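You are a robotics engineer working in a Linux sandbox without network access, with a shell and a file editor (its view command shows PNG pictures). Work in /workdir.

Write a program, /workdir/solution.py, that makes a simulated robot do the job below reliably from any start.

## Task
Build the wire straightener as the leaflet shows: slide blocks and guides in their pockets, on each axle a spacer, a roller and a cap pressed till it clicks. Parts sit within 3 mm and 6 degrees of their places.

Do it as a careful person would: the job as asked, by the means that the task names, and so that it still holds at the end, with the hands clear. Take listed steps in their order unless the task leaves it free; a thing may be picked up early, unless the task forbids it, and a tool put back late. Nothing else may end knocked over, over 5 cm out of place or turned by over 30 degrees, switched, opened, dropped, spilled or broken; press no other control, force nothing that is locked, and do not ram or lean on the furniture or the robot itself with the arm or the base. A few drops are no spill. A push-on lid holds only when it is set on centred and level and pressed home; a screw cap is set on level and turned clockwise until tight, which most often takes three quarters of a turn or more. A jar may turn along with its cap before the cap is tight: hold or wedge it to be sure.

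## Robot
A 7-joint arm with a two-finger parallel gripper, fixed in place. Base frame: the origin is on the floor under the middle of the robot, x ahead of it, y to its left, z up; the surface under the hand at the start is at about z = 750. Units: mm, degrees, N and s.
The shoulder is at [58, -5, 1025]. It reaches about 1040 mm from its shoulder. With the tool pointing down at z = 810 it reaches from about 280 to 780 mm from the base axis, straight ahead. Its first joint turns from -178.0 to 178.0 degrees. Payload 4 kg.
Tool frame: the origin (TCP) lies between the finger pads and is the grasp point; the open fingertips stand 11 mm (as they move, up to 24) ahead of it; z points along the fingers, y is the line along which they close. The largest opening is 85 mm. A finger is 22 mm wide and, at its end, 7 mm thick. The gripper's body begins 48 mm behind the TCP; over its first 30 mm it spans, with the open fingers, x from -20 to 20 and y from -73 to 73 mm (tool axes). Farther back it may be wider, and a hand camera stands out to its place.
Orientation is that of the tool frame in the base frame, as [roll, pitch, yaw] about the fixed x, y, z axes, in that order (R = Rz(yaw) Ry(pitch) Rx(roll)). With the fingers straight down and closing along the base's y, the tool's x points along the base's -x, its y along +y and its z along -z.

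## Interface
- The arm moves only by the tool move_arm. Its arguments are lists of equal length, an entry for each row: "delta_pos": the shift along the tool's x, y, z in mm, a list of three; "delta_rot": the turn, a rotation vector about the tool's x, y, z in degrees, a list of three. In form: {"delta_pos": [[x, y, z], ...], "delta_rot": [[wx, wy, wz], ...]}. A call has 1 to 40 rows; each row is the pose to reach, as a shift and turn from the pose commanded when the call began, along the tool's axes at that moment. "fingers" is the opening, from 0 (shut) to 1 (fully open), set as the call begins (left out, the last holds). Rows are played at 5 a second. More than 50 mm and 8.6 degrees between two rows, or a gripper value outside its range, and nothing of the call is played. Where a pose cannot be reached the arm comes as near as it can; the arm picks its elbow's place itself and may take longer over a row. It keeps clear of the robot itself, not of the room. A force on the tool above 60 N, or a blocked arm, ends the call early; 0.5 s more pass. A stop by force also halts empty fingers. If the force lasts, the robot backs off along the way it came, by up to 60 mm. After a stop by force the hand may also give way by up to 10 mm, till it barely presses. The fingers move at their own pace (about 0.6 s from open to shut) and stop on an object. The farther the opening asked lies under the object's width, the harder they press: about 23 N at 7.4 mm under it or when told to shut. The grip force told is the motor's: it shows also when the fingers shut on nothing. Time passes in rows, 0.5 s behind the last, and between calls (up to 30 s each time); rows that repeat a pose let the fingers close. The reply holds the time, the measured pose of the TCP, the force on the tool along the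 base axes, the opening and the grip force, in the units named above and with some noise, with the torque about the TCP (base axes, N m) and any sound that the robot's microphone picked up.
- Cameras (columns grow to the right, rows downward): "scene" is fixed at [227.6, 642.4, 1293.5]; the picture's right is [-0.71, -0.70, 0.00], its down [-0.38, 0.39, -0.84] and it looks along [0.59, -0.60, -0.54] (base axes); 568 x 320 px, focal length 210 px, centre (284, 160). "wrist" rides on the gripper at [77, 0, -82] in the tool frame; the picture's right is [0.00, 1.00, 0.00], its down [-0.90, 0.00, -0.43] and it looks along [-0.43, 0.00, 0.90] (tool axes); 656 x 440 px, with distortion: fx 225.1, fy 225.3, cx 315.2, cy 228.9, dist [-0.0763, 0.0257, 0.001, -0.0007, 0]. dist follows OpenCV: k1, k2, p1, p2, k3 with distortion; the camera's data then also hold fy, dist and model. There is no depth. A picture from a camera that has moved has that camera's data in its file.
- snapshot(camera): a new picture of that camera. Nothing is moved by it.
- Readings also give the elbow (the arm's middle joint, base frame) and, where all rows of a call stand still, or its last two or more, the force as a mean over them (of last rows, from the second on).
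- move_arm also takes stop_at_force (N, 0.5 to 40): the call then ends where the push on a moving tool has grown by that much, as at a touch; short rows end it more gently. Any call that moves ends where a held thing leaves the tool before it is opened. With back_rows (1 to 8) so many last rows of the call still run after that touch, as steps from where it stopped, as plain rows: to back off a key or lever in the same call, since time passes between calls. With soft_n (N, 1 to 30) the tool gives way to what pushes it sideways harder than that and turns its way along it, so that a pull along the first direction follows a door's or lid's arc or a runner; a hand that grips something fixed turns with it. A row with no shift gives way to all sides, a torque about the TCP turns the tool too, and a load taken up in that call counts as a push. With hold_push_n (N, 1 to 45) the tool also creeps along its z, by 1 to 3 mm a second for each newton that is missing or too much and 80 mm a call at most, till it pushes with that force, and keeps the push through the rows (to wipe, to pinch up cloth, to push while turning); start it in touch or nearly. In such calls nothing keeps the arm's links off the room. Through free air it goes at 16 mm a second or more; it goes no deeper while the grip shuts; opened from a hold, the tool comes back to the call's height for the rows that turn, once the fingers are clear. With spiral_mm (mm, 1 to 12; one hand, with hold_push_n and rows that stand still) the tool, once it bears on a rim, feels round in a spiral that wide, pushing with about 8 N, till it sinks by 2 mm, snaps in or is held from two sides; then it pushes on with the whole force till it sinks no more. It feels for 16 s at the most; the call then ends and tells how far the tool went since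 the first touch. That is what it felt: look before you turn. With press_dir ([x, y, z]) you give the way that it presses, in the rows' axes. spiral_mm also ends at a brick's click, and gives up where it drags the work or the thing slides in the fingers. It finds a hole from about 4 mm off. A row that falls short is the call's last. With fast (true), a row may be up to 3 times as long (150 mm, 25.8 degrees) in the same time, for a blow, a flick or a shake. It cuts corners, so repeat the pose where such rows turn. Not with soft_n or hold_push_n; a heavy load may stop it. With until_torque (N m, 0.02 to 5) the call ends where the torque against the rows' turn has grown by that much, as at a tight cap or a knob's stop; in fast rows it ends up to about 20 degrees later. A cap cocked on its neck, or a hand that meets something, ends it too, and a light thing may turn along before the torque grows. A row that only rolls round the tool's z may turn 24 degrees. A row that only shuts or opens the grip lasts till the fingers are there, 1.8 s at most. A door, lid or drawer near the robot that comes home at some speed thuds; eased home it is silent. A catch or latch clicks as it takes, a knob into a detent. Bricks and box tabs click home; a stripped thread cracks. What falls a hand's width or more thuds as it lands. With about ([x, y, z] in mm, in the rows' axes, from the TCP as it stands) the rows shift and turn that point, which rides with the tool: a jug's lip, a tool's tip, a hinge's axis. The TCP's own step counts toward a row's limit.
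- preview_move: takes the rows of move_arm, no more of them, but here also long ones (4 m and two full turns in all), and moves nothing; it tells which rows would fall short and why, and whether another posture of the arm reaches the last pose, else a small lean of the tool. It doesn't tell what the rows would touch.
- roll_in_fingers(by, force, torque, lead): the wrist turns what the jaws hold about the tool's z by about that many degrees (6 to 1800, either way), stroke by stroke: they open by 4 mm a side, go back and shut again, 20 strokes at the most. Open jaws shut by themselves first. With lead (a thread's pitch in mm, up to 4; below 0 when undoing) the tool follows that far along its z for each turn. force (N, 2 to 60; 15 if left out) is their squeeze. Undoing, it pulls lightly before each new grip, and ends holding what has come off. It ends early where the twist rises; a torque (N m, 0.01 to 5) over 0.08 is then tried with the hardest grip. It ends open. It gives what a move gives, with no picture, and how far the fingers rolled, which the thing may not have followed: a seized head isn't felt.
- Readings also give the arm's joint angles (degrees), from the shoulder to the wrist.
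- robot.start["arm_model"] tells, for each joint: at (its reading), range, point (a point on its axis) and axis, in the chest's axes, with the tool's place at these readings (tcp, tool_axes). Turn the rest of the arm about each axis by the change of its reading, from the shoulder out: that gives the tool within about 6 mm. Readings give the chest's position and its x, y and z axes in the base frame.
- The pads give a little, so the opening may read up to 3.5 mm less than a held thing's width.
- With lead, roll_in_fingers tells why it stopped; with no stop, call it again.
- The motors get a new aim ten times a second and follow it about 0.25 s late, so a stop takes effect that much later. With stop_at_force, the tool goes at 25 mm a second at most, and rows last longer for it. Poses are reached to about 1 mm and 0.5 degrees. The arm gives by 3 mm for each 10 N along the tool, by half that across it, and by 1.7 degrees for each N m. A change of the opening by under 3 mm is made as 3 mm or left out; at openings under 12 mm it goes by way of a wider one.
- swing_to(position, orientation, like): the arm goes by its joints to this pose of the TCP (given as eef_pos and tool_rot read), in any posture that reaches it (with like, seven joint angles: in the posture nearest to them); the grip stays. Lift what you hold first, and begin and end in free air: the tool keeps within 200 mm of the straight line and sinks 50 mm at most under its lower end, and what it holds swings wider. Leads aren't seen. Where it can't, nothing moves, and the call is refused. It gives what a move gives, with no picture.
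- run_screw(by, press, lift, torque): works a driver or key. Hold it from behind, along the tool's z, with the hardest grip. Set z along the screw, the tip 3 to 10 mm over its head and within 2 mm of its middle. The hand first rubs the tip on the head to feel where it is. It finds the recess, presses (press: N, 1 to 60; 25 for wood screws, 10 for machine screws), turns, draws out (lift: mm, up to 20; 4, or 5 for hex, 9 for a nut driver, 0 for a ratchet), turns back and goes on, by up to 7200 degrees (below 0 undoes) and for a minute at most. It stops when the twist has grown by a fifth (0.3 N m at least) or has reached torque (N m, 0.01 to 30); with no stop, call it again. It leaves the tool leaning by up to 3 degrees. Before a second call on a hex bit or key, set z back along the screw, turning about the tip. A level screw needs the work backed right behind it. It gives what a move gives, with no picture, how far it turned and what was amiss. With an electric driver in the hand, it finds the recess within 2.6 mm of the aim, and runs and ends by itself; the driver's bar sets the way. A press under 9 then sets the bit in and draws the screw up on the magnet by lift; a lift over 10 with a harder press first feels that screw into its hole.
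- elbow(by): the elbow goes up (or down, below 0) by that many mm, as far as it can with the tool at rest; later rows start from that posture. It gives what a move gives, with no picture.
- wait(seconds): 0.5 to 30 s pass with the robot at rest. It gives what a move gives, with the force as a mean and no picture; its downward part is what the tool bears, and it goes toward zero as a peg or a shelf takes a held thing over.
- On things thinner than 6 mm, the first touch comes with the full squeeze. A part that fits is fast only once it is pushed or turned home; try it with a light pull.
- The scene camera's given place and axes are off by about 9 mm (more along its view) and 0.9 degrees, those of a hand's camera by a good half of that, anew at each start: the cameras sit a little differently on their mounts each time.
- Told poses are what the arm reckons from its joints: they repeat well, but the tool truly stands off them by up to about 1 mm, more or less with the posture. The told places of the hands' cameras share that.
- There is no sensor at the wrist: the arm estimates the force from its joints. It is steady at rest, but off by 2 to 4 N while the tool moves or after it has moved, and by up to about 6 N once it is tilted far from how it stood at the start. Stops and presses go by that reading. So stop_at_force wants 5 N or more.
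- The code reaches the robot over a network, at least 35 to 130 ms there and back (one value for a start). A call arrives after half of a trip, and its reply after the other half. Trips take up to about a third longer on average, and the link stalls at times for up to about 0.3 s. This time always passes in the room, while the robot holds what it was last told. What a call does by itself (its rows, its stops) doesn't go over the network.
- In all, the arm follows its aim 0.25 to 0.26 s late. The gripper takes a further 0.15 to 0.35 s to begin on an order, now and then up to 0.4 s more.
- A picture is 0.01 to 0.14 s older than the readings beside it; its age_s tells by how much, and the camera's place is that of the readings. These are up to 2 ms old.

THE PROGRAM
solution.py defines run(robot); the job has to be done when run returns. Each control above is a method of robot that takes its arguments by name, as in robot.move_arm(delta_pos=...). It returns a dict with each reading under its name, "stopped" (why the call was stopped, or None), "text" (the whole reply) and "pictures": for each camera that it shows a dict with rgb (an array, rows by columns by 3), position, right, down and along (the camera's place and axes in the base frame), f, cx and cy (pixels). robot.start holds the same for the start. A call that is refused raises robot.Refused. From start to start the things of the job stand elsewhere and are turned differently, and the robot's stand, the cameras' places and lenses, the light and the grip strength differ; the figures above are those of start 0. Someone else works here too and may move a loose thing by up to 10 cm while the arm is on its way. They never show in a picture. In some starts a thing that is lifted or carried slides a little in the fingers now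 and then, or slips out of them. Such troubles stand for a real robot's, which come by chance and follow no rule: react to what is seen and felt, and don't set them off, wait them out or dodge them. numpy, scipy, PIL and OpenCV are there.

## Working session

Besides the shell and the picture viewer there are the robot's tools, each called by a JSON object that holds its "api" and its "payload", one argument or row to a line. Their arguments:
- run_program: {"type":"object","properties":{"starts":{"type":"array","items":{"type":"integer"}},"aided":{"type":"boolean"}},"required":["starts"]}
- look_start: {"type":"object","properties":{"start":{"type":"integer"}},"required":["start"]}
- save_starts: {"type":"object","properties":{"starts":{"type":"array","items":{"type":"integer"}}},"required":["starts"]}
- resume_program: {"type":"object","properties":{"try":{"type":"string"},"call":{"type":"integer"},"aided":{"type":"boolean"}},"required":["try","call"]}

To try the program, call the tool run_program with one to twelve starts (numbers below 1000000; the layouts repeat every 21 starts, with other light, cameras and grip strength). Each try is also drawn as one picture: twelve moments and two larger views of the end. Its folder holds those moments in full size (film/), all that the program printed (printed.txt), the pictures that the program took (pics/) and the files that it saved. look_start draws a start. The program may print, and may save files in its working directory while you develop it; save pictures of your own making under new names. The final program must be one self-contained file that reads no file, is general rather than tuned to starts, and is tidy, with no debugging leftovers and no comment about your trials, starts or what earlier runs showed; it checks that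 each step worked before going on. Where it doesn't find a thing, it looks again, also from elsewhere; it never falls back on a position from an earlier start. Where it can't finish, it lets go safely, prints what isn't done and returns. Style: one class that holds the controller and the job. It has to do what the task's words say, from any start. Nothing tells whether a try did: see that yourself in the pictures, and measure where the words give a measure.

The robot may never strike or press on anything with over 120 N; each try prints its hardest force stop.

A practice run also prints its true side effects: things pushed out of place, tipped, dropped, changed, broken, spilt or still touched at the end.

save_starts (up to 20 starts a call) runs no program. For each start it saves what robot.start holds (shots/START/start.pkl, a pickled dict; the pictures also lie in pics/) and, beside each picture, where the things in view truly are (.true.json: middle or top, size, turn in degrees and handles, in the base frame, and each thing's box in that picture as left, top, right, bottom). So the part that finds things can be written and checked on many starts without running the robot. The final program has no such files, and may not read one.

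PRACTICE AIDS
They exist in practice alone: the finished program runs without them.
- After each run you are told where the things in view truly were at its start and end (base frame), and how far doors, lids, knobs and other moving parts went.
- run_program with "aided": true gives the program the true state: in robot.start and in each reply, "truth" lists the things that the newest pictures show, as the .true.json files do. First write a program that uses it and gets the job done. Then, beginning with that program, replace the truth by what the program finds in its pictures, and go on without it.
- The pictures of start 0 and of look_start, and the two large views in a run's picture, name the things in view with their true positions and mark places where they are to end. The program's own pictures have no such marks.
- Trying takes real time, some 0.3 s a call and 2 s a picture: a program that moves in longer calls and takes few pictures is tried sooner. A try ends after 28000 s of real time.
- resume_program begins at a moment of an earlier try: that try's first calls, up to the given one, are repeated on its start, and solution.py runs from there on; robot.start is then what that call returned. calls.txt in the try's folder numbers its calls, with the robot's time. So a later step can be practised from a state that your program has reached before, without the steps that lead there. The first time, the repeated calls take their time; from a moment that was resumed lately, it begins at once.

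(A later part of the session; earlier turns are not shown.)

```bash
cd /workdir && wc -l src/*.py && cat src/0_head.py src/1_init.py src/2_arm.py
```

```text
  111 src/0_head.py
   23 src/1_init.py
  234 src/2_arm.py
  173 src/3_camera.py
  122 src/4_shapes.py
  225 src/5_find.py
  123 src/6_plan.py
  194 src/7_job.py
 1205 total
"""Builds the wire straightener: slide blocks, spacers, rollers, caps and guides, in the leaflet's order.

The hand camera is first calibrated on the markings of the kit board. The board, the bed and the parts are then found
by fitting their shapes to its pictures. Parts that are tipped over or hard to reach are stood up on a free spot first.
Poses are 4 x 4 matrices in the base frame; units are mm, degrees and N.
"""
from itertools import combinations, product
from types import SimpleNamespace

import cv2
import numpy as np
from scipy.optimize import least_squares
from scipy.spatial import ConvexHull
from scipy.spatial.transform import Rotation

X, Y, Z = np.eye(3)
inv, norm = np.linalg.inv, np.linalg.norm

# The arm and the hand.
UPPER_ARM, FOREARM, HAND = 420.8, 314.4, 309.5
SHOULDER_OFFSET, ELBOW_OFFSET = 11.8, 12.8
JOINT_LOW = np.array([-165, -118, -165, 18, -100, 8, -165])
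JOINT_HIGH = np.array([165, 118, 165, 138, 100, 110, 165])
EASY_POSTURE = np.array([15, 55, 0, 60, 0, 50, 0])
SWIVELS = np.array([0, -15, 15, -30, 30, -45, 45])
FULL_OPENING = 85.0
PAD_HALF_WIDTH, PAD_LENGTH = 11, 37
LIFT = 45  # how far over a grip the hand arrives and leaves
FINGER_REACH = ([0, 17, 34, 51, 68, 85], [23.9, 24.1, 23.1, 20.6, 16.6, 10.7])  # opening, tips ahead of the TCP

# The kit. A part's origin is the middle of its body and its z is its axis; the bed's origin is under its middle.
BOARD_SIZE = (350, 660, 12)
BED_SIZE = (90, 260, 14)
AXLE_RADIUS, AXLE_TOP, BOSS_TOP, POCKET_RIM = 4, 63, 32, 22
FIXED_AXLES = [(14, 66), (14, 0), (14, -66)]
BLOCK_POCKETS = [(-14, 33), (-14, -33)]
GUIDE_POCKETS = [(0, 112), (0, -112)]
CARTON_HEIGHT = 110
FREE_BEHIND = 35  # behind the board, up to the shelf and the leaflet
WOOD = np.array([0.405, 0.333, 0.262])  # the board's shares of red, green and blue in white light
RING_RADII = (6.8, 10.2)  # the dark seal in a roller's face
EYELET_HEIGHT = 11.5  # above a guide's middle
# seat: height in the bed; entry: depth of its way in; rights: a tilt from which it still settles upright
KINDS = {
    "block": SimpleNamespace(size=(32, 26, 18), round=False, bevel=0.5, colour="blue", seat=23.0, entry=8, rights=20),
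    "spacer": SimpleNamespace(size=(18, 18, 10), round=True, bevel=0.8, colour="yellow", seat=37.0, entry=31, rights=30),
    "roller": SimpleNamespace(size=(32, 32, 12), round=True, bevel=0.5, colour="dark", seat=48.0, entry=21, rights=35),
    "cap": SimpleNamespace(size=(16, 16, 13), round=True, bevel=1.0, colour="red", seat=60.5, entry=9, rights=24),
    "guide": SimpleNamespace(size=(22, 16, 45), round=False, bevel=0.5, colour="yellow", seat=36.5, entry=8, rights=0),
}


def shift(at):
    """The pose (or poses) of a plain translation."""
    at = np.asarray(at, float)
    pose = np.tile(np.eye(4), at.shape[:-1] + (1, 1))
    pose[..., :3, 3] = at
    return pose


def turn(axis, degrees=1.0):
    """The pose (or poses) of a plain rotation."""
    vector = np.asarray(degrees, float)[..., None] * axis
    pose = shift(0 * vector)
    pose[..., :3, :3] = Rotation.from_rotvec(vector.reshape(-1, 3), degrees=True).as_matrix().reshape(
        vector.shape + (3,))
    return pose


def carry(pose, points):
    """Points given in a pose's own axes, in the axes that the pose is given in."""
    return points @ np.swapaxes(pose[..., :3, :3], -1, -2) + pose[..., None, :3, 3]


def unit(vectors):
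    return vectors / np.maximum(norm(vectors, axis=-1, keepdims=True), 1e-9)


def angle(a, b):
    return np.degrees(np.arccos(np.clip(np.sum(unit(a) * unit(b), -1), -1, 1)))


def grid(*axes):
    """Every combination of the values, a row each."""
    return np.stack(np.meshgrid(*axes, indexing="ij"), -1).reshape(-1, len(axes)).astype(float)


def circle(radius, z, count=24):
    turns = np.arange(count) * 2 * np.pi / count
    return np.c_[radius * np.cos(turns), radius * np.sin(turns), np.full(count, z)]


def ramp(values, zero, one):
    return np.clip((values - zero) / (one - zero), 0, 1)


def leeway(axis, along, across):
    """The weights that let a vector stray this far along an axis and across it."""
    share = np.outer(unit(axis), unit(axis))
    return share / along ** 2 + (np.eye(3) - share) / across ** 2


def solid(pose, size, cylinder=False):
    return SimpleNamespace(pose=pose, half=np.asarray(size, float) / 2, cylinder=cylinder)


def span(pose, x, y, z):
    """The box that fills these ranges of a pose's axes."""
    return solid(pose @ shift(np.mean([x, y, z], 1)), np.ptp([x, y, z], axis=1))


class Builder:
    """The controller and the job."""

    def __init__(self, robot):
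        self.robot = robot
        self.snapped = False
        self.note(robot.start)
        points = robot.start["arm_model"]["point"]
        self.shoulder = np.add(robot.start["chest position"], [points[0][0], points[0][1], points[1][2]])
        self.mount = np.eye(4)  # the camera's true pose in its told one
        self.lens = (inv(self.tool) @ self.make_view(robot.start["pictures"]["wrist"]).told)[:3, 3]
        self.white = np.ones(3)  # the gains that take out the camera's colour cast
        self.shapes = self.make_shapes()
        self.hand_points, self.grip_lists = {}, {}
        self.random = np.random.default_rng(0)
        self.table = 750.0
        self.board = self.bed = self.held = None
        self.furniture, self.loose, self.troubles = [], [], []
        axles = FIXED_AXLES + BLOCK_POCKETS
        self.slots = [SimpleNamespace(kind=kind, at=np.array(at, float), filled=False)
                      for kind, places in zip(KINDS, (BLOCK_POCKETS, axles, axles, axles, GUIDE_POCKETS))
                      for at in places]

    # ---------------------------------------------------------------- the arm

    def note(self, reply):
        """Takes over the readings of a reply."""
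        self.tool = shift(reply["eef_pos"])
        self.tool[:3, :3] = Rotation.from_euler("xyz", reply["tool_rot"], degrees=True).as_matrix()
        self.joints = np.array(reply["joint angles"], float)
        self.opening = reply["grip_width"]
        self.force = np.array(reply["wrist_force"], float)
        self.snapped |= any(sound in str(reply.get("heard")) for sound in ("snap", "click"))
        return reply

    def move(self, goal, step=35.0, rest=1, **options):
        """Moves the tool straight to a pose; tells whether it got there without a stop."""
        delta = inv(self.tool) @ goal
        way, twist = delta[:3, 3], Rotation.from_matrix(delta[:3, :3]).as_rotvec(degrees=True)
        rows = min(int(max(norm(way) / step, norm(twist) / 6)) + 1, 40 - rest)
        share = np.minimum(np.arange(1, rows + rest + 1) / rows, 1)[:, None]
        reply = self.robot.move_arm(delta_pos=(share * way).tolist(), delta_rot=(share * twist).tolist(), **options)
        return not self.note(reply)["stopped"]

    def settle(self, goal, **options):
        """Moves to a pose and takes out what the joints' friction leaves over."""
        for _ in range(3):
            if not self.move(goal, **options):
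                return False
            if norm(self.tool[:3, 3] - goal[:3, 3]) < 0.45:
                break
        return True

    def fingers(self, opening):
        still = [[0.0, 0.0, 0.0]] * 4
        self.note(self.robot.move_arm(delta_pos=still, delta_rot=still,
                                      fingers=float(np.clip(opening / FULL_OPENING, 0, 1))))

    def postures(self, tools):
        """Joint angles (pose, posture, joint) for tool poses, and each posture's strain: inf where it's out of range."""
        wrist = (tools[:, :3, 3] - HAND * tools[:, :3, 2] - self.shoulder)[:, None]
        far, out = norm(wrist, axis=-1, keepdims=True), unit(wrist)
        up = unit(Z - out[..., 2:] * out)
        along = np.minimum((UPPER_ARM ** 2 - FOREARM ** 2 + far ** 2) / (2 * far), UPPER_ARM)
        swivel = np.radians(SWIVELS)[:, None]
        elbow = along * out + np.sqrt(UPPER_ARM ** 2 - along ** 2) * (
            np.cos(swivel) * up + np.sin(swivel) * np.cross(up, out))

        def aim(vector):
            return np.degrees(np.arctan2(vector[..., 1], vector[..., 0])), angle(vector, Z)

        q1, q2 = aim(elbow)
        link = (turn(Z, q1) @ turn(Y, q2))[..., :3, :3]
        q3, q4 = aim(np.einsum("nkij,nki->nkj", link, wrist - elbow))
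        link = link @ (turn(Z, q3) @ turn(Y, q4))[..., :3, :3]
        hand = np.swapaxes(link, -1, -2) @ tools[:, None, :3, :3]
        q5, q6 = aim(hand[..., :, 2])
        q7 = np.degrees(np.arctan2(hand[..., 2, 1], hand[..., 2, 0]))
        joints = np.stack([q1, q2, -q3, q4, -q5, q6, q7], -1)
        room = np.minimum(joints - JOINT_LOW, JOINT_HIGH - joints)
        strain = np.sum(np.maximum(1 - room / 14, 0) ** 2, -1) + 0.5 * (SWIVELS / 45) ** 2 + 0.3 * (q5 / 90) ** 2
        return joints, np.where(room.min(-1) > 0, strain, np.inf)

    def best_postures(self, tools, near, lift=0):
        """For each tool pose, the easiest posture at `lift` above it that can also go down to it, and its cost."""
        joints, strain = self.postures(shift(lift * Z) @ tools)
        if lift:
            low, low_strain = self.postures(tools)
            strain = np.where(abs(low - joints).max(-1) < 45, np.maximum(strain, low_strain), np.inf)
        cost = strain + abs(joints - near).max(-1) / 200
        rows, best = np.arange(len(tools)), cost.argmin(1)
        return joints[rows, best], cost[rows, best]

    def forward(self, joints):
        """The tool poses at these joint angles."""
        q = joints.T
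        return (shift(self.shoulder) @ turn(Z, q[0]) @ turn(Y, q[1]) @ shift([0, -SHOULDER_OFFSET, UPPER_ARM])
                @ turn(Z, -q[2]) @ turn(Y, q[3]) @ shift([0, ELBOW_OFFSET, FOREARM]) @ turn(Z, -q[4])
                @ turn(Y, q[5]) @ turn(Z, 180 - q[6]) @ shift(HAND * Z))

    def swing_is_clear(self, start, end, solids):
        """Whether the hand and its load stay clear on the joints' way between two (pose, joints) stations."""
        share = np.linspace(0, 1, 8 + int(abs(end[1] - start[1])[:4].max() + abs(end[1] - start[1]).max() / 6))[:, None]
        tools = self.forward(start[1] + share * (end[1] - start[1]))
        line = start[0][:3, 3] + share * (end[0][:3, 3] - start[0][:3, 3])
        tools[:, :3, 3] += (1 - share) * (line[0] - tools[0, :3, 3]) + share * (line[-1] - tools[-1, :3, 3])
        gaps = self.hand_gaps(tools, self.opening, solids)
        if self.held:
            gaps = np.minimum(gaps, self.gaps(carry(tools @ self.held.grip, self.corners(self.held.kind)), solids))
        return (gaps.min() > min(12, gaps[0] - 1, gaps[-1] - 1) and norm(tools[:, :3, 3] - line, axis=1).max() < 160
                and tools[:, 2, 3].min() > line[:, 2].min() - 35)

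    def travel(self, goal, joints):
        """Swings to a pose in the given posture, by way of higher and nearer stations where the direct way is barred.

        Tells whether there was a way.
        """
        def raised(pose, near, by):
            inward = unit((self.shoulder - pose[:3, 3]) * [1, 1, 0])
            poses = shift(by * Z + np.outer([0, 0.5, 1, 1.5], by * inward)) @ pose
            found, costs = self.best_postures(poses, near)
            best = np.argmin(costs + ([0, 0.1, 0.2, 0.3] if by < 50 else [0.3, 0.15, 0, 0.1]))
            return [(poses[best], found[best])] if np.isfinite(costs[best]) else []

        def routes():
            start, end = (self.tool, self.joints), (goal, joints)
            yield [start, end]
            halfway = (start[1] + end[1]) / 2
            for by in (20, 45, 80, 130, 180):
                first, last = raised(*start, by), raised(*end, by)
                middle = raised(self.forward(halfway[None])[0], halfway, by)
                for stations in (first, last, middle, first + last, first + middle + last):
                    yield [start, *stations, end]

        solids = self.obstacles()
        for route in routes():
            if all(self.swing_is_clear(a, b, solids) for a, b in zip(route, route[1:])):
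                for pose, like in route[1:]:
                    turned = Rotation.from_matrix(pose[:3, :3]).as_euler("xyz", degrees=True)
                    try:
                        reply = self.robot.swing_to(position=pose[:3, 3].tolist(), orientation=turned.tolist(),
                                                    like=like.tolist())
                    except self.robot.Refused as refusal:
                        print(f"a swing was refused: {refusal}")
                        return False
                    if self.note(reply)["stopped"]:
                        raise RuntimeError(f"a swing was stopped: {reply['stopped']}")
                return True
        return False

    @staticmethod
    def facing(yaw, tilt):
        """The tool pointing down, with its tip tilted away from the camera's side, and turned about the vertical."""
        return turn(Z, yaw) @ turn(Y, 180 - np.asarray(tilt))

    # ---------------------------------------------------------------- room for the hand

    @staticmethod
    def hand_solids(opening):
        """The hand in its own axes: pads, finger links, knuckles and body, then wrist and cameras."""
        half, tip, own = opening / 2, np.interp(opening, *FINGER_REACH), np.eye(4)
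        boxes = []
        for x, y, z in (((-11, 11), (0, 7), (-37, 0)), ((-7.5, 7.5), (7, 13), (-26, -6)),
                        ((-9, 9), (7, 17), (-42, -26)), ((-16, 16), (1, 31), (-62, -39))):
            boxes += [span(own, x, side * (half + np.array(y)), tip + np.array(z)) for side in (-1, 1)]
        return boxes + [span(own, (-20, 20), (-73, 73), (-100, -50)), span(own, (-42, 42), (-42, 42), (-330, -78)),
                        span(own, (62, 108), (-24, 24), (-122, -68)), span(own, (35, 82), (-48, 48), (-172, -135))]

    def hand_gaps(self, tools, opening, solids, tips_only=False):
        """How far the hand stays from the solids at each of these tool poses."""
        key = round(opening), tips_only
        if key not in self.hand_points:
            points = []
            for box in self.hand_solids(key[0])[:2 if tips_only else None]:
                pitch = 5.5 if box.half.max() < 19 and box.half.min() < 4 else 6 + box.half.max() / 6
                ticks = grid(*(np.linspace(-1, 1, int(2 * half / pitch + 1.9)) for half in box.half))
                sides = np.sum(abs(ticks) == 1, 1)
                keep = (sides > 1) & (ticks[:, 2] > 0) if tips_only else sides > 0
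                points.append(carry(box.pose, ticks[keep] * box.half))
            self.hand_points[key] = np.vstack(points)
        return self.gaps(carry(tools, self.hand_points[key]), solids)

    @staticmethod
    def gaps(clouds, solids, beyond=20.0):
        """The least distance of each point cloud from the solids (below 0 inside), as far as `beyond`."""
        points = np.ascontiguousarray(clouds.reshape(-1, 3).T)
        least = np.full(points.shape[1], float(beyond))
        low, high = points.min(1, initial=np.inf), points.max(1, initial=-np.inf)
        for body in solids:
            middle, extent = body.pose[:3, 3], abs(body.pose[:3, :3]) @ body.half + beyond
            if (low > middle + extent).any() or (high < middle - extent).any():
                continue
            near = np.flatnonzero(points[2] < middle[2] + extent[2])
            for axis in (1, 0):
                near = near[abs(points[axis, near] - middle[axis]) < extent[axis]]
            local = abs(body.pose[:3, :3].T @ (points[:, near] - middle[:, None]))
            if body.cylinder:
                local[0], local[1] = np.hypot(local[0], local[1]), 0
            over = local - body.half[:, None]
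            least[near] = np.minimum(least[near], norm(np.maximum(over, 0), axis=0) + np.minimum(over.max(0), 0))
        return least.reshape(clouds.shape[:-1]).min(-1)

    @staticmethod
    def part_solids(kind, pose):
        spec = KINDS[kind]
        solids = [solid(pose, spec.size, spec.round)]
        if kind == "block":
            length = AXLE_TOP - BOSS_TOP
            solids.append(solid(pose @ shift((spec.size[2] + length) / 2 * Z), (2 * AXLE_RADIUS,) * 2 + (length,), True))
        return solids

    def corners(self, kind):
        """Points on the outside of a part, in its own axes."""
        points = self.shapes[kind].vertices
        return np.vstack([points, (AXLE_TOP - KINDS[kind].seat) * Z]) if kind == "block" else points

    def slabs(self):
        """The board and the bed's plate, as far as they have been found."""
        return [solid(pose @ shift(height * Z), size) for pose, height, size in
                ((self.board, 0, BOARD_SIZE), (self.bed, BED_SIZE[2] / 2, BED_SIZE)) if pose is not None]

    def bed_fittings(self):
        """The cleats that hold the bed, and its bosses, axles and pocket rims."""
        if self.bed is None:
            return []
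        solids = []
        for side in (-1, 1):
            solids += [span(self.bed, (46 * side, 55 * side), (-32, 32), (0, 6.5)),
                       span(self.bed, (-22, 22), (131 * side, 140 * side), (0, 6.5))]
        for x, y in FIXED_AXLES:
            solids += [solid(self.bed @ shift([x, y, top / 2]), (across, across, top), True)
                       for across, top in ((20, BOSS_TOP), (2 * AXLE_RADIUS, AXLE_TOP))]
        for kind, pockets in (("block", BLOCK_POCKETS), ("guide", GUIDE_POCKETS)):
            long, wide = np.array(KINDS[kind].size[:2]) / 2 + 4
            for pocket, side in product(pockets, (-1, 1)):
                at = self.bed @ shift([*pocket, 0])
                solids += [span(at, (side * long, side * (long - 3.5)), (-wide, wide), (0, POCKET_RIM)),
                           span(at, (-long, long), (side * wide, side * (wide - 3.5)), (0, POCKET_RIM))]
        return solids

    def fixtures(self):
        table = span(np.eye(4), (0, 1500), (-1500, 1500), (0, self.table))
        return [table] + self.furniture + self.slabs() + self.bed_fittings()

    def part_bodies(self, but=None):
        """The loose and the fitted parts, leaving out one loose part or one slot's part."""
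        parts = [(part.kind, part.pose) for part in self.loose if part is not but]
        parts += [(slot.kind, self.seat(slot)) for slot in self.slots if slot.filled and slot is not but]
        return [body for kind, pose in parts for body in self.part_solids(kind, pose)]

    def obstacles(self, but=None):
        return self.fixtures() + self.part_bodies(but)

    def seat(self, slot):
        """The pose of a part in this slot."""
        return self.bed @ shift([*slot.at, KINDS[slot.kind].seat])
```

```bash
cd /workdir && cat src/3_camera.py src/4_shapes.py
```

```text
    # ---------------------------------------------------------------- the hand camera

    def make_view(self, picture):
        told = shift(picture["position"])
        told[:3, :3] = np.transpose([picture["right"], picture["down"], picture["along"]])
        return SimpleNamespace(
            rgb=cv2.GaussianBlur(picture["rgb"], (0, 0), 0.6), maps={}, told=told, tool=self.tool, opening=self.opening,
            focal=np.array([picture["f"], picture.get("fy", picture["f"])]),
            centre=np.array([picture["cx"], picture["cy"]]), dist=np.array(picture.get("dist", np.zeros(5)), float))

    def look(self):
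        return self.make_view(self.robot.snapshot(camera="wrist")["pictures"]["wrist"])

    def look_at(self, target, way, distance, unlike=(), spin=180):
        """Takes a picture of a point from as near the wished way as can be, but not from where others were taken.

        `spin` is the wished side of the camera: 0 toward the robot, 180 away from it.
        """
        wishes = grid([-40, 0, 40], np.arange(-30, 61, 10), np.arange(0, 360, 20), [1, 1.25, 1.6])
        tools = self.facing(self.bearing(target) + wishes[:, 0], wishes[:, 1]) @ turn(Z, wishes[:, 2])
        ways = tools[:, :3, :3] @ unit(0.33 * X - Z)
        eyes = target + ways * distance * wishes[:, 3:]
        tools[:, :3, 3] = eyes - tools[:, :3, :3] @ self.lens
        joints, costs = self.best_postures(tools, self.joints)
        costs += angle(ways, way) / 12 + abs((wishes[:, 2] - spin + 180) % 360 - 180) / 120 + 5 * (wishes[:, 3] - 1)
        for view in unlike:
            costs += np.maximum(28 - angle(ways, self.camera(view)[:3, 3] - target), 0) / 3
        costs += 5 * self.blocked(np.tile(target, (len(eyes), 1)), eyes, self.fixtures())
        order = np.argsort(costs)[:np.isfinite(costs).sum()]
        solids, tries = self.obstacles(), 0
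        for i in order:
            if self.hand_gaps(tools[i:i + 1], self.opening, solids)[0] > 15:
                if self.travel(tools[i], joints[i]):
                    return self.look()
                tries += 1
                if tries == 8:
                    break
        raise RuntimeError("there is no place to look from")

    def bearing(self, point):
        """The direction of a point from the shoulder."""
        return np.degrees(np.arctan2(point[1] - self.shoulder[1], point[0] - self.shoulder[0]))

    def camera(self, view):
        return view.told @ self.mount

    def project(self, view, points):
        camera = self.camera(view)
        local = (camera[:3, :3].T @ (points - camera[:3, 3]).reshape(-1, 3).T).astype(np.float32)
        x, y = np.clip(local[:2] / np.maximum(local[2], 1e-3), -2.5, 2.5)
        k1, k2, p1, p2, k3 = view.dist.tolist()
        r2 = x * x + y * y
        scale = 1 + r2 * (k1 + r2 * (k2 + r2 * k3))
        bent = [x * scale + 2 * p1 * x * y + p2 * (r2 + 2 * x * x), y * scale + p1 * (r2 + 2 * y * y) + 2 * p2 * x * y]
        return (np.transpose(bent) * view.focal + view.centre).reshape(np.shape(points)[:-1] + (2,))

    @staticmethod
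    def sights(view, pixels):
        """The directions of pixels in the camera's own axes."""
        matrix = np.array([[view.focal[0], 0, view.centre[0]], [0, view.focal[1], view.centre[1]], Z])
        flat = cv2.undistortPoints(np.asarray(pixels, float).reshape(-1, 1, 2), matrix, view.dist).reshape(-1, 2)
        return np.c_[flat, np.ones(len(flat))]

    def layer(self, view, name):
        """The picture itself, or how well each pixel fits a class (0 to 255)."""
        if not view.maps:
            red, green, blue = cv2.split(view.rgb * self.white.astype(np.float32))
            warm, lime = (red - green) / (red + green + blue + 15), (green - blue) / (red + green + blue + 15)
            light = view.rgb.max(-1)
            around = cv2.morphologyEx(light, cv2.MORPH_CLOSE, cv2.getStructuringElement(cv2.MORPH_ELLIPSE, (15, 15)))
            classes = dict(red=ramp(warm - 1.2 * np.maximum(lime, 0), 0.05, 0.2),
                           blue=ramp(-lime - 0.7 * warm, 0.02, 0.07),
                           yellow=ramp(lime - 0.5 * abs(warm), 0.065, 0.125),
                           grey=ramp(np.hypot(warm - 0.02, lime), 0.07, 0.03),
                           brown=ramp(warm, 0, 0.045) * ramp(lime, 0.01, 0.04),
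                           dark=ramp(light / (around + 5.0), 0.88, 0.45))
            wood = np.percentile(light, 70)
            classes["iron"] = np.maximum(classes["grey"], ramp(light / wood, 0.6, 0.4) * (warm > 0))
            hand = np.zeros_like(light)
            for box in self.fingers_in(view):
                pixels = self.project(view, carry(box.pose, grid(*[(-1, 0, 1)] * 3) * box.half))
                cv2.fillConvexPoly(hand, cv2.convexHull(pixels.round().astype(np.int32)), 1)
            classes["clear"] = cv2.dilate(hand, np.ones((13, 13), np.uint8)) == 0
            view.maps = {key: (255 * image).astype(np.uint8) for key, image in classes.items()}
        return view.rgb if name == "rgb" else view.maps[name]

    def read(self, view, name, pixels):
        """A layer's values (0 to 1) at these pixels; 0 outside the picture."""
        count = pixels.size // 2
        rows = np.zeros((count // 64 + 1, 64, 2), np.float32)
        rows.reshape(-1, 2)[:count] = pixels.reshape(-1, 2)
        values = cv2.remap(self.layer(view, name), rows, None, cv2.INTER_LINEAR) / np.float32(255)
        return values.reshape(-1, *values.shape[2:])[:count].reshape(pixels.shape[:-1] + values.shape[2:])

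    def sample(self, view, name, points):
        return self.read(view, name, self.project(view, points))

    @staticmethod
    def blocked(points, eyes, solids):
        """Which points have a solid (taken as a box) between them and the eye."""
        if not solids:
            return np.zeros(len(points), bool)
        poses, halves = np.array([body.pose for body in solids]), np.array([body.half for body in solids])[..., None]
        axes = np.swapaxes(poses[:, :3, :3], 1, 2)
        start = axes @ points.T - axes @ poses[:, :3, 3:]
        way = axes @ (eyes - points).T + 1e-9
        middle, spread = -start / way, halves / abs(way)
        enter, leave = (middle - spread).max(1), (middle + spread).min(1)
        return ((enter < leave) & (leave > 0.01) & (enter < 1)).any(0)

    def fingers_in(self, view):
        """The parts of the hand that show in a view."""
        return [solid(view.tool @ box.pose, 2 * box.half) for box in self.hand_solids(view.opening)[:9]]

    @staticmethod
    def plane(pose, xs, ys):
        """A 2-d array of points in a pose's xy plane."""
        return carry(pose, grid(xs, ys, [0])).reshape(len(xs), len(ys), 3)

    def calibrate(self, views):
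        """Finds the camera's true place on its mount, and the board's height, from markings seen in several views."""
        pitch, patch = 0.8, 13
        for search in (26, 5):
            points = self.plane(self.board @ shift(BOARD_SIZE[2] / 2 * Z),
                                *(np.arange(8 - size / 2, size / 2 - 8, pitch) for size in BOARD_SIZE[:2]))
            maps = []
            for view in views:
                pixels = self.project(view, points)
                flat, brown, clear = (self.read(view, name, pixels) for name in ("rgb", "brown", "clear"))
                coloured = np.max([self.read(view, name, pixels) for name in ("red", "yellow")], 0)
                wood = ((cv2.blur(brown, (9, 9)) > 0.6) & (coloured < 0.5) & (clear > 0.99)
                        & (angle(self.camera(view)[:3, 3] - points, Z) < 55))
                bare = cv2.erode(wood.astype(np.uint8), np.ones((2 * patch + 3,) * 2), borderValue=0)
                maps.append((np.pad(flat.mean(-1), patch + search), bare))
            pairs = []
            for i, (grey, bare) in enumerate(maps):
                inner = cv2.GaussianBlur(grey, (0, 0), 1.5)[patch + search:-patch - search, patch + search:-patch - search]
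                marks = cv2.goodFeaturesToTrack(inner, 50, 0.05, 12, mask=bare, blockSize=15)
                for (col, row), j in product([] if marks is None else marks[:, 0].astype(int), range(len(views))):
                    if j == i or not maps[j][1][row, col]:
                        continue
                    size = 2 * patch + 1
                    scores = cv2.matchTemplate(maps[j][0][row:, col:][:size + 2 * search, :size + 2 * search],
                                               grey[row + search:, col + search:][:size, :size], cv2.TM_CCOEFF_NORMED)
                    _, best, _, (c, r) = cv2.minMaxLoc(scores)
                    if best > 0.7 and 0 < min(c, r) and max(c, r) < 2 * search:
                        moved = [r + self.peak(*scores[r - 1:r + 2, c]), c + self.peak(*scores[r, c - 1:c + 2])]
                        other = points[row, col] + self.board[:3, :2] @ (np.array(moved) - search) * pitch
                        pairs.append([(views[k].told, self.sights(views[k], self.project(views[k], at))[0])
                                      for k, at in ((i, points[row, col]), (j, other))])
            if len(pairs) < 100:
                return False
            told, sights = (np.array([[end[k] for end in pair] for pair in pairs]) for k in (0, 1))

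            def mismatch(guess):
                cameras = told @ shift(guess[:3]) @ turn(guess[3:6])
                ways = np.einsum("npij,npj->npi", cameras[..., :3, :3], sights)
                hits = cameras[..., :2, 3] + ways[..., :2] * (guess[6] - cameras[..., 2:3, 3]) / ways[..., 2:]
                return (hits[:, 0] - hits[:, 1]).ravel()

            found = least_squares(mismatch, np.r_[np.zeros(6), self.table + BOARD_SIZE[2]], loss="soft_l1", f_scale=0.2)
            self.mount = shift(found.x[:3]) @ turn(found.x[3:6])
            self.table = found.x[6] - BOARD_SIZE[2]
            self.board[2, 3] = self.table + BOARD_SIZE[2] / 2
        self.lens = (inv(views[0].tool) @ self.camera(views[0]))[:3, 3]
        print(f"camera calibrated on {len(pairs)} matches, to {np.median(abs(found.fun)):.2f} mm")
        return np.median(abs(found.fun)) < 0.6

    @staticmethod
    def peak(before, at, after):
        """Where the parabola through three neighbouring values peaks, from the middle one."""
        return np.clip((after - before) / np.maximum(2 * (2 * at - before - after), 1e-9), -0.5, 0.5)


    # ---------------------------------------------------------------- fitting shapes to pictures

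    @staticmethod
    def outline(vertices, colour, pitch):
        """Points on the edges of a convex body; each is (place, direction, the two faces' normals, outward)."""
        hull, rows = ConvexHull(vertices), []
        for i, neighbours in enumerate(hull.neighbors):
            for j in neighbours[neighbours > i]:
                one, other = hull.equations[[i, j], :3]
                a, b = vertices[np.intersect1d(hull.simplices[i], hull.simplices[j])]
                count = round(norm(b - a) / pitch + 0.4) if one @ other < 0.9999 else 0
                rows += [(a + (k + 0.5) / count * (b - a), unit(b - a), one, other, one + other) for k in range(count)]
        return colour, np.array(rows)

    def make_shapes(self):
        """The corners and the outlines (by colour class) of the things that are looked for."""
        def body(size, is_round, bevel):
            half = np.array(size) / 2
            if is_round:
                return np.vstack([circle(radius, side * z) for side in (-1, 1)
                                  for radius, z in ((half[0], half[2] - bevel), (half[0] - bevel, half[2]))])
            return np.vstack([grid(*[(-1, 1)] * 3) * (half - bevel * (1 - axis)) for axis in (X, Y, Z)])

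        shapes = {}
        for kind, spec in KINDS.items():
            vertices = body(spec.size, spec.round, spec.bevel)
            colour = "grey" if kind == "roller" else spec.colour
            shapes[kind] = SimpleNamespace(vertices=vertices, outlines=[self.outline(vertices, colour, 2.5)])
        rows = [(point, np.cross(Z, unit(point * [1, 1, 0])), side * Z, 0 * Z, outward * point * [1, 1, 0])
                for side in (-1, 1) for radius, outward in zip(RING_RADII, (-1, 1))
                for point in circle(radius, side * KINDS["roller"].size[2] / 2)]
        shapes["roller"].outlines.append(("dark", np.array(rows)))
        shapes["board"] = SimpleNamespace(outlines=[self.outline(body(BOARD_SIZE, False, 0.3), "brown", 12)])
        shapes["bed"] = SimpleNamespace(
            outlines=[self.outline(body(BED_SIZE, False, 0.5) + BED_SIZE[2] / 2 * Z, "iron", 4)])
        return shapes

    def edges(self, view, name, pose, reach, hiders):
        """Looks for a shape's outline up to `reach` pixels from where a pose puts it.

        Gives the outline's visible points, the directions across it, how far off the edge was found, how clear it is,
        and the size of a pixel there.
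        """
        eye, found = self.camera(view)[:3, 3], []
        steps = np.arange(-2 * round(reach) - 4, 2 * round(reach) + 5) / 2
        for colour, rows in self.shapes[name].outlines:
            rows = rows @ pose[:3, :3].T
            at = rows[:, 0] + pose[:3, 3]
            sight = unit(eye - at)
            one, other = np.einsum("nki,ni->kn", rows[:, 2:4], sight)
            marking = ~rows[:, 3].any(1)
            shown = np.where(marking, one > 0.3, (one > 0) != (other > 0)) & (abs(np.sum(rows[:, 1] * sight, 1)) < 0.9)
            shown[shown] = ~self.blocked(at[shown], eye, hiders)
            rows, at, across = rows[shown], at[shown], unit(np.cross(rows[shown, 1], sight[shown]))
            across *= np.sign(np.sum(across * rows[:, 4], 1))[:, None]
            here = self.project(view, at)
            way = self.project(view, at + across) - here
            pixels = here[:, None] + steps[:, None] * unit(way)[:, None]
            inside = ((pixels > 1) & (pixels < np.array(view.rgb.shape[1::-1]) - 2)).all((1, 2))
            rgb, member = self.read(view, "rgb", pixels), self.read(view, colour, pixels)
            slope = norm(rgb[:, 4:-2] - rgb[:, 2:-4], axis=-1)
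            drop = np.sqrt(member[:, :-6]) * (1 - member[:, 6:]) * (member[:, :-6] > member[:, 6:] + 0.1)
            response = slope * (drop + 0.02) * np.exp(-0.5 * (steps[3:-3] / reach) ** 2)
            each, best = np.arange(len(at)), response[:, 1:-1].argmax(1) + 1
            off = steps[best + 3] + self.peak(*(slope[each, best + k] for k in (-1, 0, 1))) / 2
            pixel = 1 / (norm(way, axis=1) + 1e-6)
            clear = ramp(drop[each, best], 0, 0.35) * ramp(slope[each, best], 0.005, 0.02)
            found.append([values[inside] for values in (at, across, off * pixel, clear, pixel)])
        return [np.concatenate(values) for values in zip(*found)]

    def fit(self, name, start, views, hiders, freedom, reaches=(7, 6, 4, 3, 2, 2)):
        """Fits a shape's outline to the views; gives its pose and the share of the outline that doesn't match.

        Each of several views may be off a little by itself, as the arm's readings are.
        """
        prior = np.eye(6 + 3 * len(views)) / (0.6 if len(views) > 1 else 0.01) ** 2
        prior[:3, :3], prior[3:6, 3:6] = freedom[0], freedom[1] * np.degrees(1) ** 2
        hiders = [hiders + self.fingers_in(view) for view in views]
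        state, pose = np.zeros(len(prior)), start
        for reach in reaches:
            rows, data = [], []
            for k, view in enumerate(views):
                own = slice(6 + 3 * k, 9 + 3 * k)
                at, across, *found = self.edges(view, name, shift(state[own]) @ pose, reach, hiders[k])
                rows.append(np.zeros((len(at), len(prior))))
                rows[-1][:, :6] = np.c_[across, np.cross(at - pose[:3, 3], across)]
                rows[-1][:, own] = across
                data.append(found)
            rows, (off, clear, pixel) = np.vstack(rows), np.hstack(data)
            if clear.sum() < 6:
                return start, 1.0
            change = 0 * state
            for scale in (reach, reach / 2, reach / 4):
                weights = clear / pixel ** 2 / (1 + ((off - rows @ change) / (pixel * scale)) ** 2) ** 2
                change = np.linalg.solve(rows.T * weights @ rows + prior, rows.T @ (weights * off) - prior @ state)
            state += change
            pose = shift(state[:3] + start[:3, 3]) @ turn(np.degrees(state[3:6])) @ shift(-start[:3, 3]) @ start
        return pose, 1 - np.mean(clear * np.exp(-0.5 * ((off - rows @ change) / (0.5 * pixel + 0.2)) ** 2))

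    def turn_right_way(self, part, views, hiders):
        """Tells a part's two ends apart by its axle, hole or eyelet, and notes whether the views showed enough."""
        size, evidence = KINDS[part.kind].size, 0.0
        if part.kind == "guide":
            normals, layer, sign = np.repeat([Y, -Y], 6, 0), "yellow", -1
            points = normals * size[1] / 2 + EYELET_HEIGHT * Z + np.tile(circle(3.5, 0, 6)[:, [0, 2, 1]], (2, 1))
        elif part.kind == "block":
            normals, layer, sign, points = np.tile(Z, (6, 1)), "blue", -1, circle(1, size[2] / 2 + 4, 6)
        else:
            normals, layer, sign, points = np.tile(-Z, (6, 1)), "dark", 1, circle(1.5, -size[2] / 2, 6)
        poses = part.pose, part.pose @ turn(Y, 180)
        for view, (pose, side) in product(views, zip(poses, (1, -1))):
            at, eye = carry(pose, points), self.camera(view)[:3, 3]
            facing = ramp(np.sum(normals @ pose[:3, :3].T * unit(eye - at), 1), 0.2, 0.6)
            facing *= ~self.blocked(at, eye, hiders) * (self.sample(view, "clear", at) > 0.99)
            evidence += side * sign * facing @ (self.sample(view, layer, at) - 0.45) / 6
        if part.kind == "block" and abs(part.pose[2, 2]) > 0.6:
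            evidence = part.pose[2, 2]
        part.sure = part.kind in ("spacer", "roller") or abs(evidence) > 0.2
        part.pose = poses[int(evidence < 0 if abs(evidence) > 0.1 and part.kind not in ("spacer", "roller")
                              else part.pose[2, 2] < 0)]
        part.marked = part.pose[:3, :3] @ normals[0]
```

```bash
cd /workdir && cat src/5_find.py
```

```text
    # ---------------------------------------------------------------- finding things

    def ground(self, points):
        """The height of the table, the board or the bed under these points."""
        heights = np.full(points.shape[:-1], self.table)
        for pose, size in ((self.board, BOARD_SIZE), (self.bed, BED_SIZE))[:1 if self.bed is None else 2]:
            local = (points[..., :2] - pose[:2, 3]) @ pose[:2, :2]
            heights += size[2] * (abs(local) < np.array(size[:2]) / 2).all(-1)
        return heights

    @staticmethod
    def match(image, points, size, yaws):
        """Where a rectangle best covers the image's 1s amid its -1s: the match's quality and the rectangle's pose."""
        pitch = norm(points[0, 1] - points[0, 0])
        half = int(np.hypot(*size[:2]) / 2 / pitch) + 10
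        cells = grid(*[np.arange(-half, half + 1) * pitch] * 2)
        results = []
        for yaw in yaws:
            out = (abs(cells @ turn(Z, yaw)[:2, :2]) - np.array(size[:2]) / 2).max(1).reshape(2 * half + 1, -1)
            kernel = (out < 0) / np.sum(out < 0) - ((out > 0) & (out < 20)) / np.sum((out > 0) & (out < 20))
            _, best, _, (col, row) = cv2.minMaxLoc(cv2.filter2D(image, -1, kernel / 2, borderType=cv2.BORDER_CONSTANT))
            results.append((best, shift(points[row, col]) @ turn(Z, yaw)))
        return max(results, key=lambda result: result[0])

    def find_board(self):
        """Finds the board roughly, from high above, and takes its wood as the measure of colour."""
        points = self.plane(shift((self.table + BOARD_SIZE[2]) * Z), np.arange(250, 1050, 4), np.arange(-600, 900, 4))
        aim = np.array([600, 100, self.table])
        for aside in (0, 0, 250, -250, 0):
            view = self.look_at(aim + aside * Y, Z - 0.3 * X, 390)
            rgb, seen = self.sample(view, "rgb", points), self.sample(view, "clear", points) > 0.99
            shares = rgb / (rgb.sum(-1, keepdims=True) + 0.02)
            warm = shares[..., 0] - shares[..., 1]
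            wood = np.clip((warm - np.percentile(warm[seen], [15, 85]).mean()) / 0.02, -1, 1) * seen
            quality, top = self.match(wood, points, BOARD_SIZE, np.arange(-30, 31, 2))
            if quality > 0.55 and norm(top[:2, 3] - (aim + aside * Y)[:2]) < 110:
                self.board = top @ shift(-BOARD_SIZE[2] / 2 * Z)
                self.white = WOOD / np.median(shares[seen & (self.ground(points) > self.table)], 0)
                view.maps.clear()
                return view
            if quality > 0.3:
                aim = top[:3, 3]
        raise RuntimeError("the kit board can't be found")

    def find_furniture(self, views):
        """Marks off the shelf and the leaflet behind the board, and the carton beside it."""
        floor, back = self.board @ shift(-BOARD_SIZE[2] / 2 * Z), BOARD_SIZE[0] / 2 + FREE_BEHIND
        self.furniture = [span(floor, (back, 600), (-900, -60), (-20, 700)),
                          span(floor @ shift(back * X) @ turn(Y, 15), (0, 400), (-100, 900), (-100, 700))]
        xs, ys = np.arange(-300, back - 30, 3), np.arange(-600, 601, 3)
        points = self.plane(floor, xs, ys)
        brown = (self.votes(views, "brown", points, 900)[0] * max(2 / len(views), 1) > 0.85) & (abs(ys) > BOARD_SIZE[1] / 2 + 25)
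        brown = cv2.morphologyEx(brown.astype(np.uint8), cv2.MORPH_OPEN, np.ones((30, 30), np.uint8))
        for col, row, cols, rows, _ in cv2.connectedComponentsWithStats(brown)[2][1:]:
            near = min(ys[col], ys[col + cols - 1], key=abs)
            self.furniture.append(span(floor, (xs[row] - 3, xs[row + rows - 1] + 3), (0.995 * near, 2 * near), (0, CARTON_HEIGHT)))

    def find_bed(self, views):
        """Finds the bed on the board; tells whether it did."""
        self.bed = None
        points = self.plane(self.board @ shift((BOARD_SIZE[2] / 2 + BED_SIZE[2]) * Z),
                            *(np.arange(-size / 2, size / 2, 2) for size in BOARD_SIZE[:2]))
        _, top = self.match(2 * self.votes(views, "iron", points)[0] - 1, points, BED_SIZE, [0])
        top[:3, :3] = self.board[:3, :3]
        self.bed = top @ shift(-BED_SIZE[2] * Z)
        self.bed, misfit = self.fit("bed", self.bed, views, self.bed_fittings(), RESTING)
        return misfit < 0.55

    def survey(self, afresh):
        """Looks the whole bench over for loose parts; afresh, it first finds the board, the bed and the camera's place."""
        if afresh:
            self.find_furniture([self.find_board()])
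        stray = self.random.uniform(-35, 35, 2) * (not afresh)
        views = []
        for x, y, spin in ([(90, y, 180) for y in (-340, -170, 0, 170, 310)]
                           + [(-110, y, spin) for y, spin in ((310, 140), (150, 90), (0, 180), (-170, 260), (-340, 200))]):
            target = carry(self.board, np.array([[x + stray[0], y + stray[1], 0]]))[0]
            views.append(self.look_at(target, Z - 0.2 * X, 250, spin=spin))
        if afresh:
            if not self.calibrate(views):
                raise RuntimeError("the camera couldn't be calibrated")
            self.board, misfit = self.fit("board", self.board, views, [], RESTING, (16, 10, 5, 3, 2, 2))
            self.find_furniture(views)
            if misfit > 0.55 or not self.find_bed(views):
                raise RuntimeError("the board and the bed can't be made out")
        self.loose = []
        self.scan(views, self.board[:3, 3] - 50 * X, (260, 500))

    def votes(self, views, colour, points, farthest=440):
        """The mean of a class over the views that show each point, and how many they are."""
        total, count = np.zeros((2,) + points.shape[:-1], np.float32)
        walls = self.furniture + self.slabs()
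        for view in views:
            pixels, eye = self.project(view, points), self.camera(view)[:3, 3]
            value = self.read(view, colour, pixels)
            seen = (self.read(view, "clear", pixels) > 0.99) & ((points - eye) ** 2 @ np.ones(3) < farthest ** 2)
            missed = seen & (value < 0.3)
            seen[missed] = ~self.blocked(points[missed], eye, walls)
            total += seen * value
            count += seen
        return total / np.maximum(count, 2), count

    def spots(self, views, colour, middle, half):
        """Places where the views agree on a colour, the likeliest first."""
        pitch = 2.5
        points = self.plane(shift(middle), *(np.arange(-reach, reach, pitch) for reach in half))
        points[..., 2] = self.ground(points) + (11 if colour == "dark" else 6)

        def share(name, blur):
            return cv2.GaussianBlur(self.votes(views, name, points)[0], (0, 0), blur / pitch)

        scores = np.sqrt(share("grey", 7) * share("dark", 7)) * 1.4 if colour == "dark" else share(colour, 3.5)
        tops = (scores > 0.35) & (scores == cv2.dilate(scores, np.ones((9, 9), np.uint8)))
        return points[tops][np.argsort(-scores[tops])]

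    def guesses(self, kind, point, views):
        """Rough poses of a part resting near a point, with their scores: the best of each way to stand, lie or lean."""
        spec, pitch = KINDS[kind], 1.5
        size = np.array(spec.size, float)
        if spec.round:
            hull = np.vstack([circle(size[0] / 2, z * size[2] / 2, 10) for z in (-1, 0, 1)])
        else:
            hull = np.delete(grid(*[(-1, 0, 1)] * 3), 13, 0) * size / 2
        within, beyond = hull * (1 - 3 / size), hull * (1 + 4 / size)
        if kind == "roller":
            within, beyond = (circle(radius, size[2] / 2, 14) for radius in (np.mean(RING_RADII), 13))
        half = int((14 + norm(size) / 2) / pitch) + 4
        cells = self.plane(shift(point), *[np.arange(-half, half + 1) * pitch] * 2)
        floor = self.ground(cells)
        levels = floor.min() + pitch * np.arange(-4, (np.ptp(floor) + norm(size)) / pitch + 5)
        volume = self.votes(views, spec.colour, cells[:, :, None] * [1, 1, 0] + levels[:, None] * Z)[0].ravel()
        steps = grid(*[np.arange(-8, 9)] * 2)
        steps = steps[(norm(steps, axis=1) < 8.5) & (steps.sum(1) % 2 == 0)]
        origins = ((half + steps) @ [len(floor), 1]).astype(int)
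        spins = [0] if spec.round else np.arange(0, 180, 30)
        ways = [(0, [0], [0] if spec.round else np.arange(0, 180, 10)),
                (90, np.arange(0, 360 if kind == "roller" else 180, 12), [0] if spec.round else [0, 90])]
        found = []
        for tilt, yaws, spins in ways + [(tilt, np.arange(0, 360, 24), spins) for tilt in (28, 48, 70)]:
            turns = (turn(Z, yaws)[:, None] @ turn(Y, tilt) @ turn(Z, spins)).reshape(-1, 4, 4)
            outer, probes = carry(turns, hull)[:, None], carry(turns, np.vstack([within, beyond]))[:, None]
            under, beside = (origins[:, None] + np.rint(points[..., :2] / pitch).astype(int) @ [len(floor), 1]
                             for points in (outer, probes))
            heights = (floor.ravel()[under] - outer[..., 2]).max(-1)
            layers = np.rint((heights[..., None] + probes[..., 2] - levels[0]) / pitch).astype(int)
            scores = volume[beside * len(levels) + layers] @ np.repeat([1, -1], len(within)) / len(within)
            i, j = np.unravel_index(scores.argmax(), scores.shape)
            pose = shift([*(point[:2] + pitch * steps[j]), heights[i, j]]) @ turns[i]
            found.append(SimpleNamespace(kind=kind, pose=pose, score=scores[i, j], tilt=tilt))
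        return found

    def identify(self, colour, point, views, others):
        """The part that best explains a spot of colour, if any does."""
        views = [view for view in views if self.sample(view, "clear", point[None])[0] > 0.99]
        views = sorted(views, key=lambda view: norm(self.camera(view)[:3, 3] - point)
                       + 0.4 * norm(self.project(view, point) - view.centre))[:4]
        hiders = [body for body in self.fixtures() + others if self.gaps(point[None, None], [body], 50)[0] < 50]
        guesses = [guess for kind, spec in KINDS.items() if spec.colour == colour
                   for guess in self.guesses(kind, point, views)]
        best = max(guess.score for guess in guesses)
        self.last = []
        if best < 0.2:
            return None
        found = [guess for guess in guesses if guess.score > (0.7 if guess.tilt else 0.4) * best]
        for part in found:
            leans = part.tilt % 90 > 0
            part.pose, misfit = self.fit(part.kind, part.pose, views, hiders, FREE if leans else RESTING)
            corners = carry(part.pose, self.shapes[part.kind].vertices)
            part.misfit = misfit + leans * (0.08 + np.clip(0.03 * (abs(min(corners[:, 2] - self.ground(corners))) - 2), 0, 0.1))
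        self.last = found
        part = min(found, key=lambda part: part.misfit)
        self.turn_right_way(part, views, hiders)
        return part

    def needed(self, kind):
        return sum(slot.kind == kind and not slot.filled for slot in self.slots)

    def scan(self, views, middle, half):
        """Brings the list of loose parts up to date within a rectangle around a point."""
        def shown(point):
            return (abs(point - middle)[:2] < np.subtract(half, 8)).all() and self.votes(views, "dark", point[None])[1] > 1

        unseen = [part for part in self.loose if not shown(part.pose[:3, 3])]
        self.loose = list(unseen)
        for colour in ("blue", "yellow", "red", "dark"):
            kinds = [kind for kind, spec in KINDS.items() if spec.colour == colour]
            points = self.spots(views, colour, middle, half)
            on_bed = self.ground(points) > self.table + BOARD_SIZE[2] + 1
            for point, raised in sorted(zip(points, on_bed), key=lambda spot: spot[1]):
                enough = all(sum(part.kind == kind for part in self.loose) >= self.needed(kind) for kind in kinds)
                bodies = self.part_bodies()
                if (raised and enough) or self.gaps(point[None, None], bodies)[0] < 3:
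                    continue
                part = self.identify(colour, point, views, bodies)
                if part and part.misfit < (0.5 if raised else 0.68) and self.gaps(part.pose[None, None, :3, 3], bodies)[0] > 3:
                    self.loose.append(part)

    def examine(self, part):
        """Looks closely at a part till its pose is certain; gives it as now seen, or None if it isn't there."""
        point, kind, views = part.pose[:3, 3], part.kind, []
        for count in range(1, 6):
            side = part.pose[:3, 2] if part.sure else part.marked
            way = Z + (count > 1) * (-1) ** count * 0.8 * unit(side * [1, 1, 0] - 0.05 * X)
            views.append(self.look_at(point, way, 175, views))
            if count == 1:
                continue
            self.scan(views, point, (70, 70))
            near = [other for other in self.loose if other.kind == kind and norm(other.pose[:3, 3] - point) < 25]
            if not near:
                if count > 2:
                    return None
                continue
            part = min(near, key=lambda other: norm(other.pose[:3, 3] - point))
            if part.sure and part.misfit < 0.3 + 0.05 * count and (count > 2 or part.pose[2, 2] > 0.99):
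                break
        return part

    def search(self, point):
        """Looks for parts that have moved or fallen around a point."""
        point = np.append(point[:2], self.table + BOARD_SIZE[2])
        views = []
        for way in (Z, Z - 0.5 * Y, Z + 0.5 * Y):
            views.append(self.look_at(point, way, 260, views))
        self.scan(views, point, (150, 170))
```

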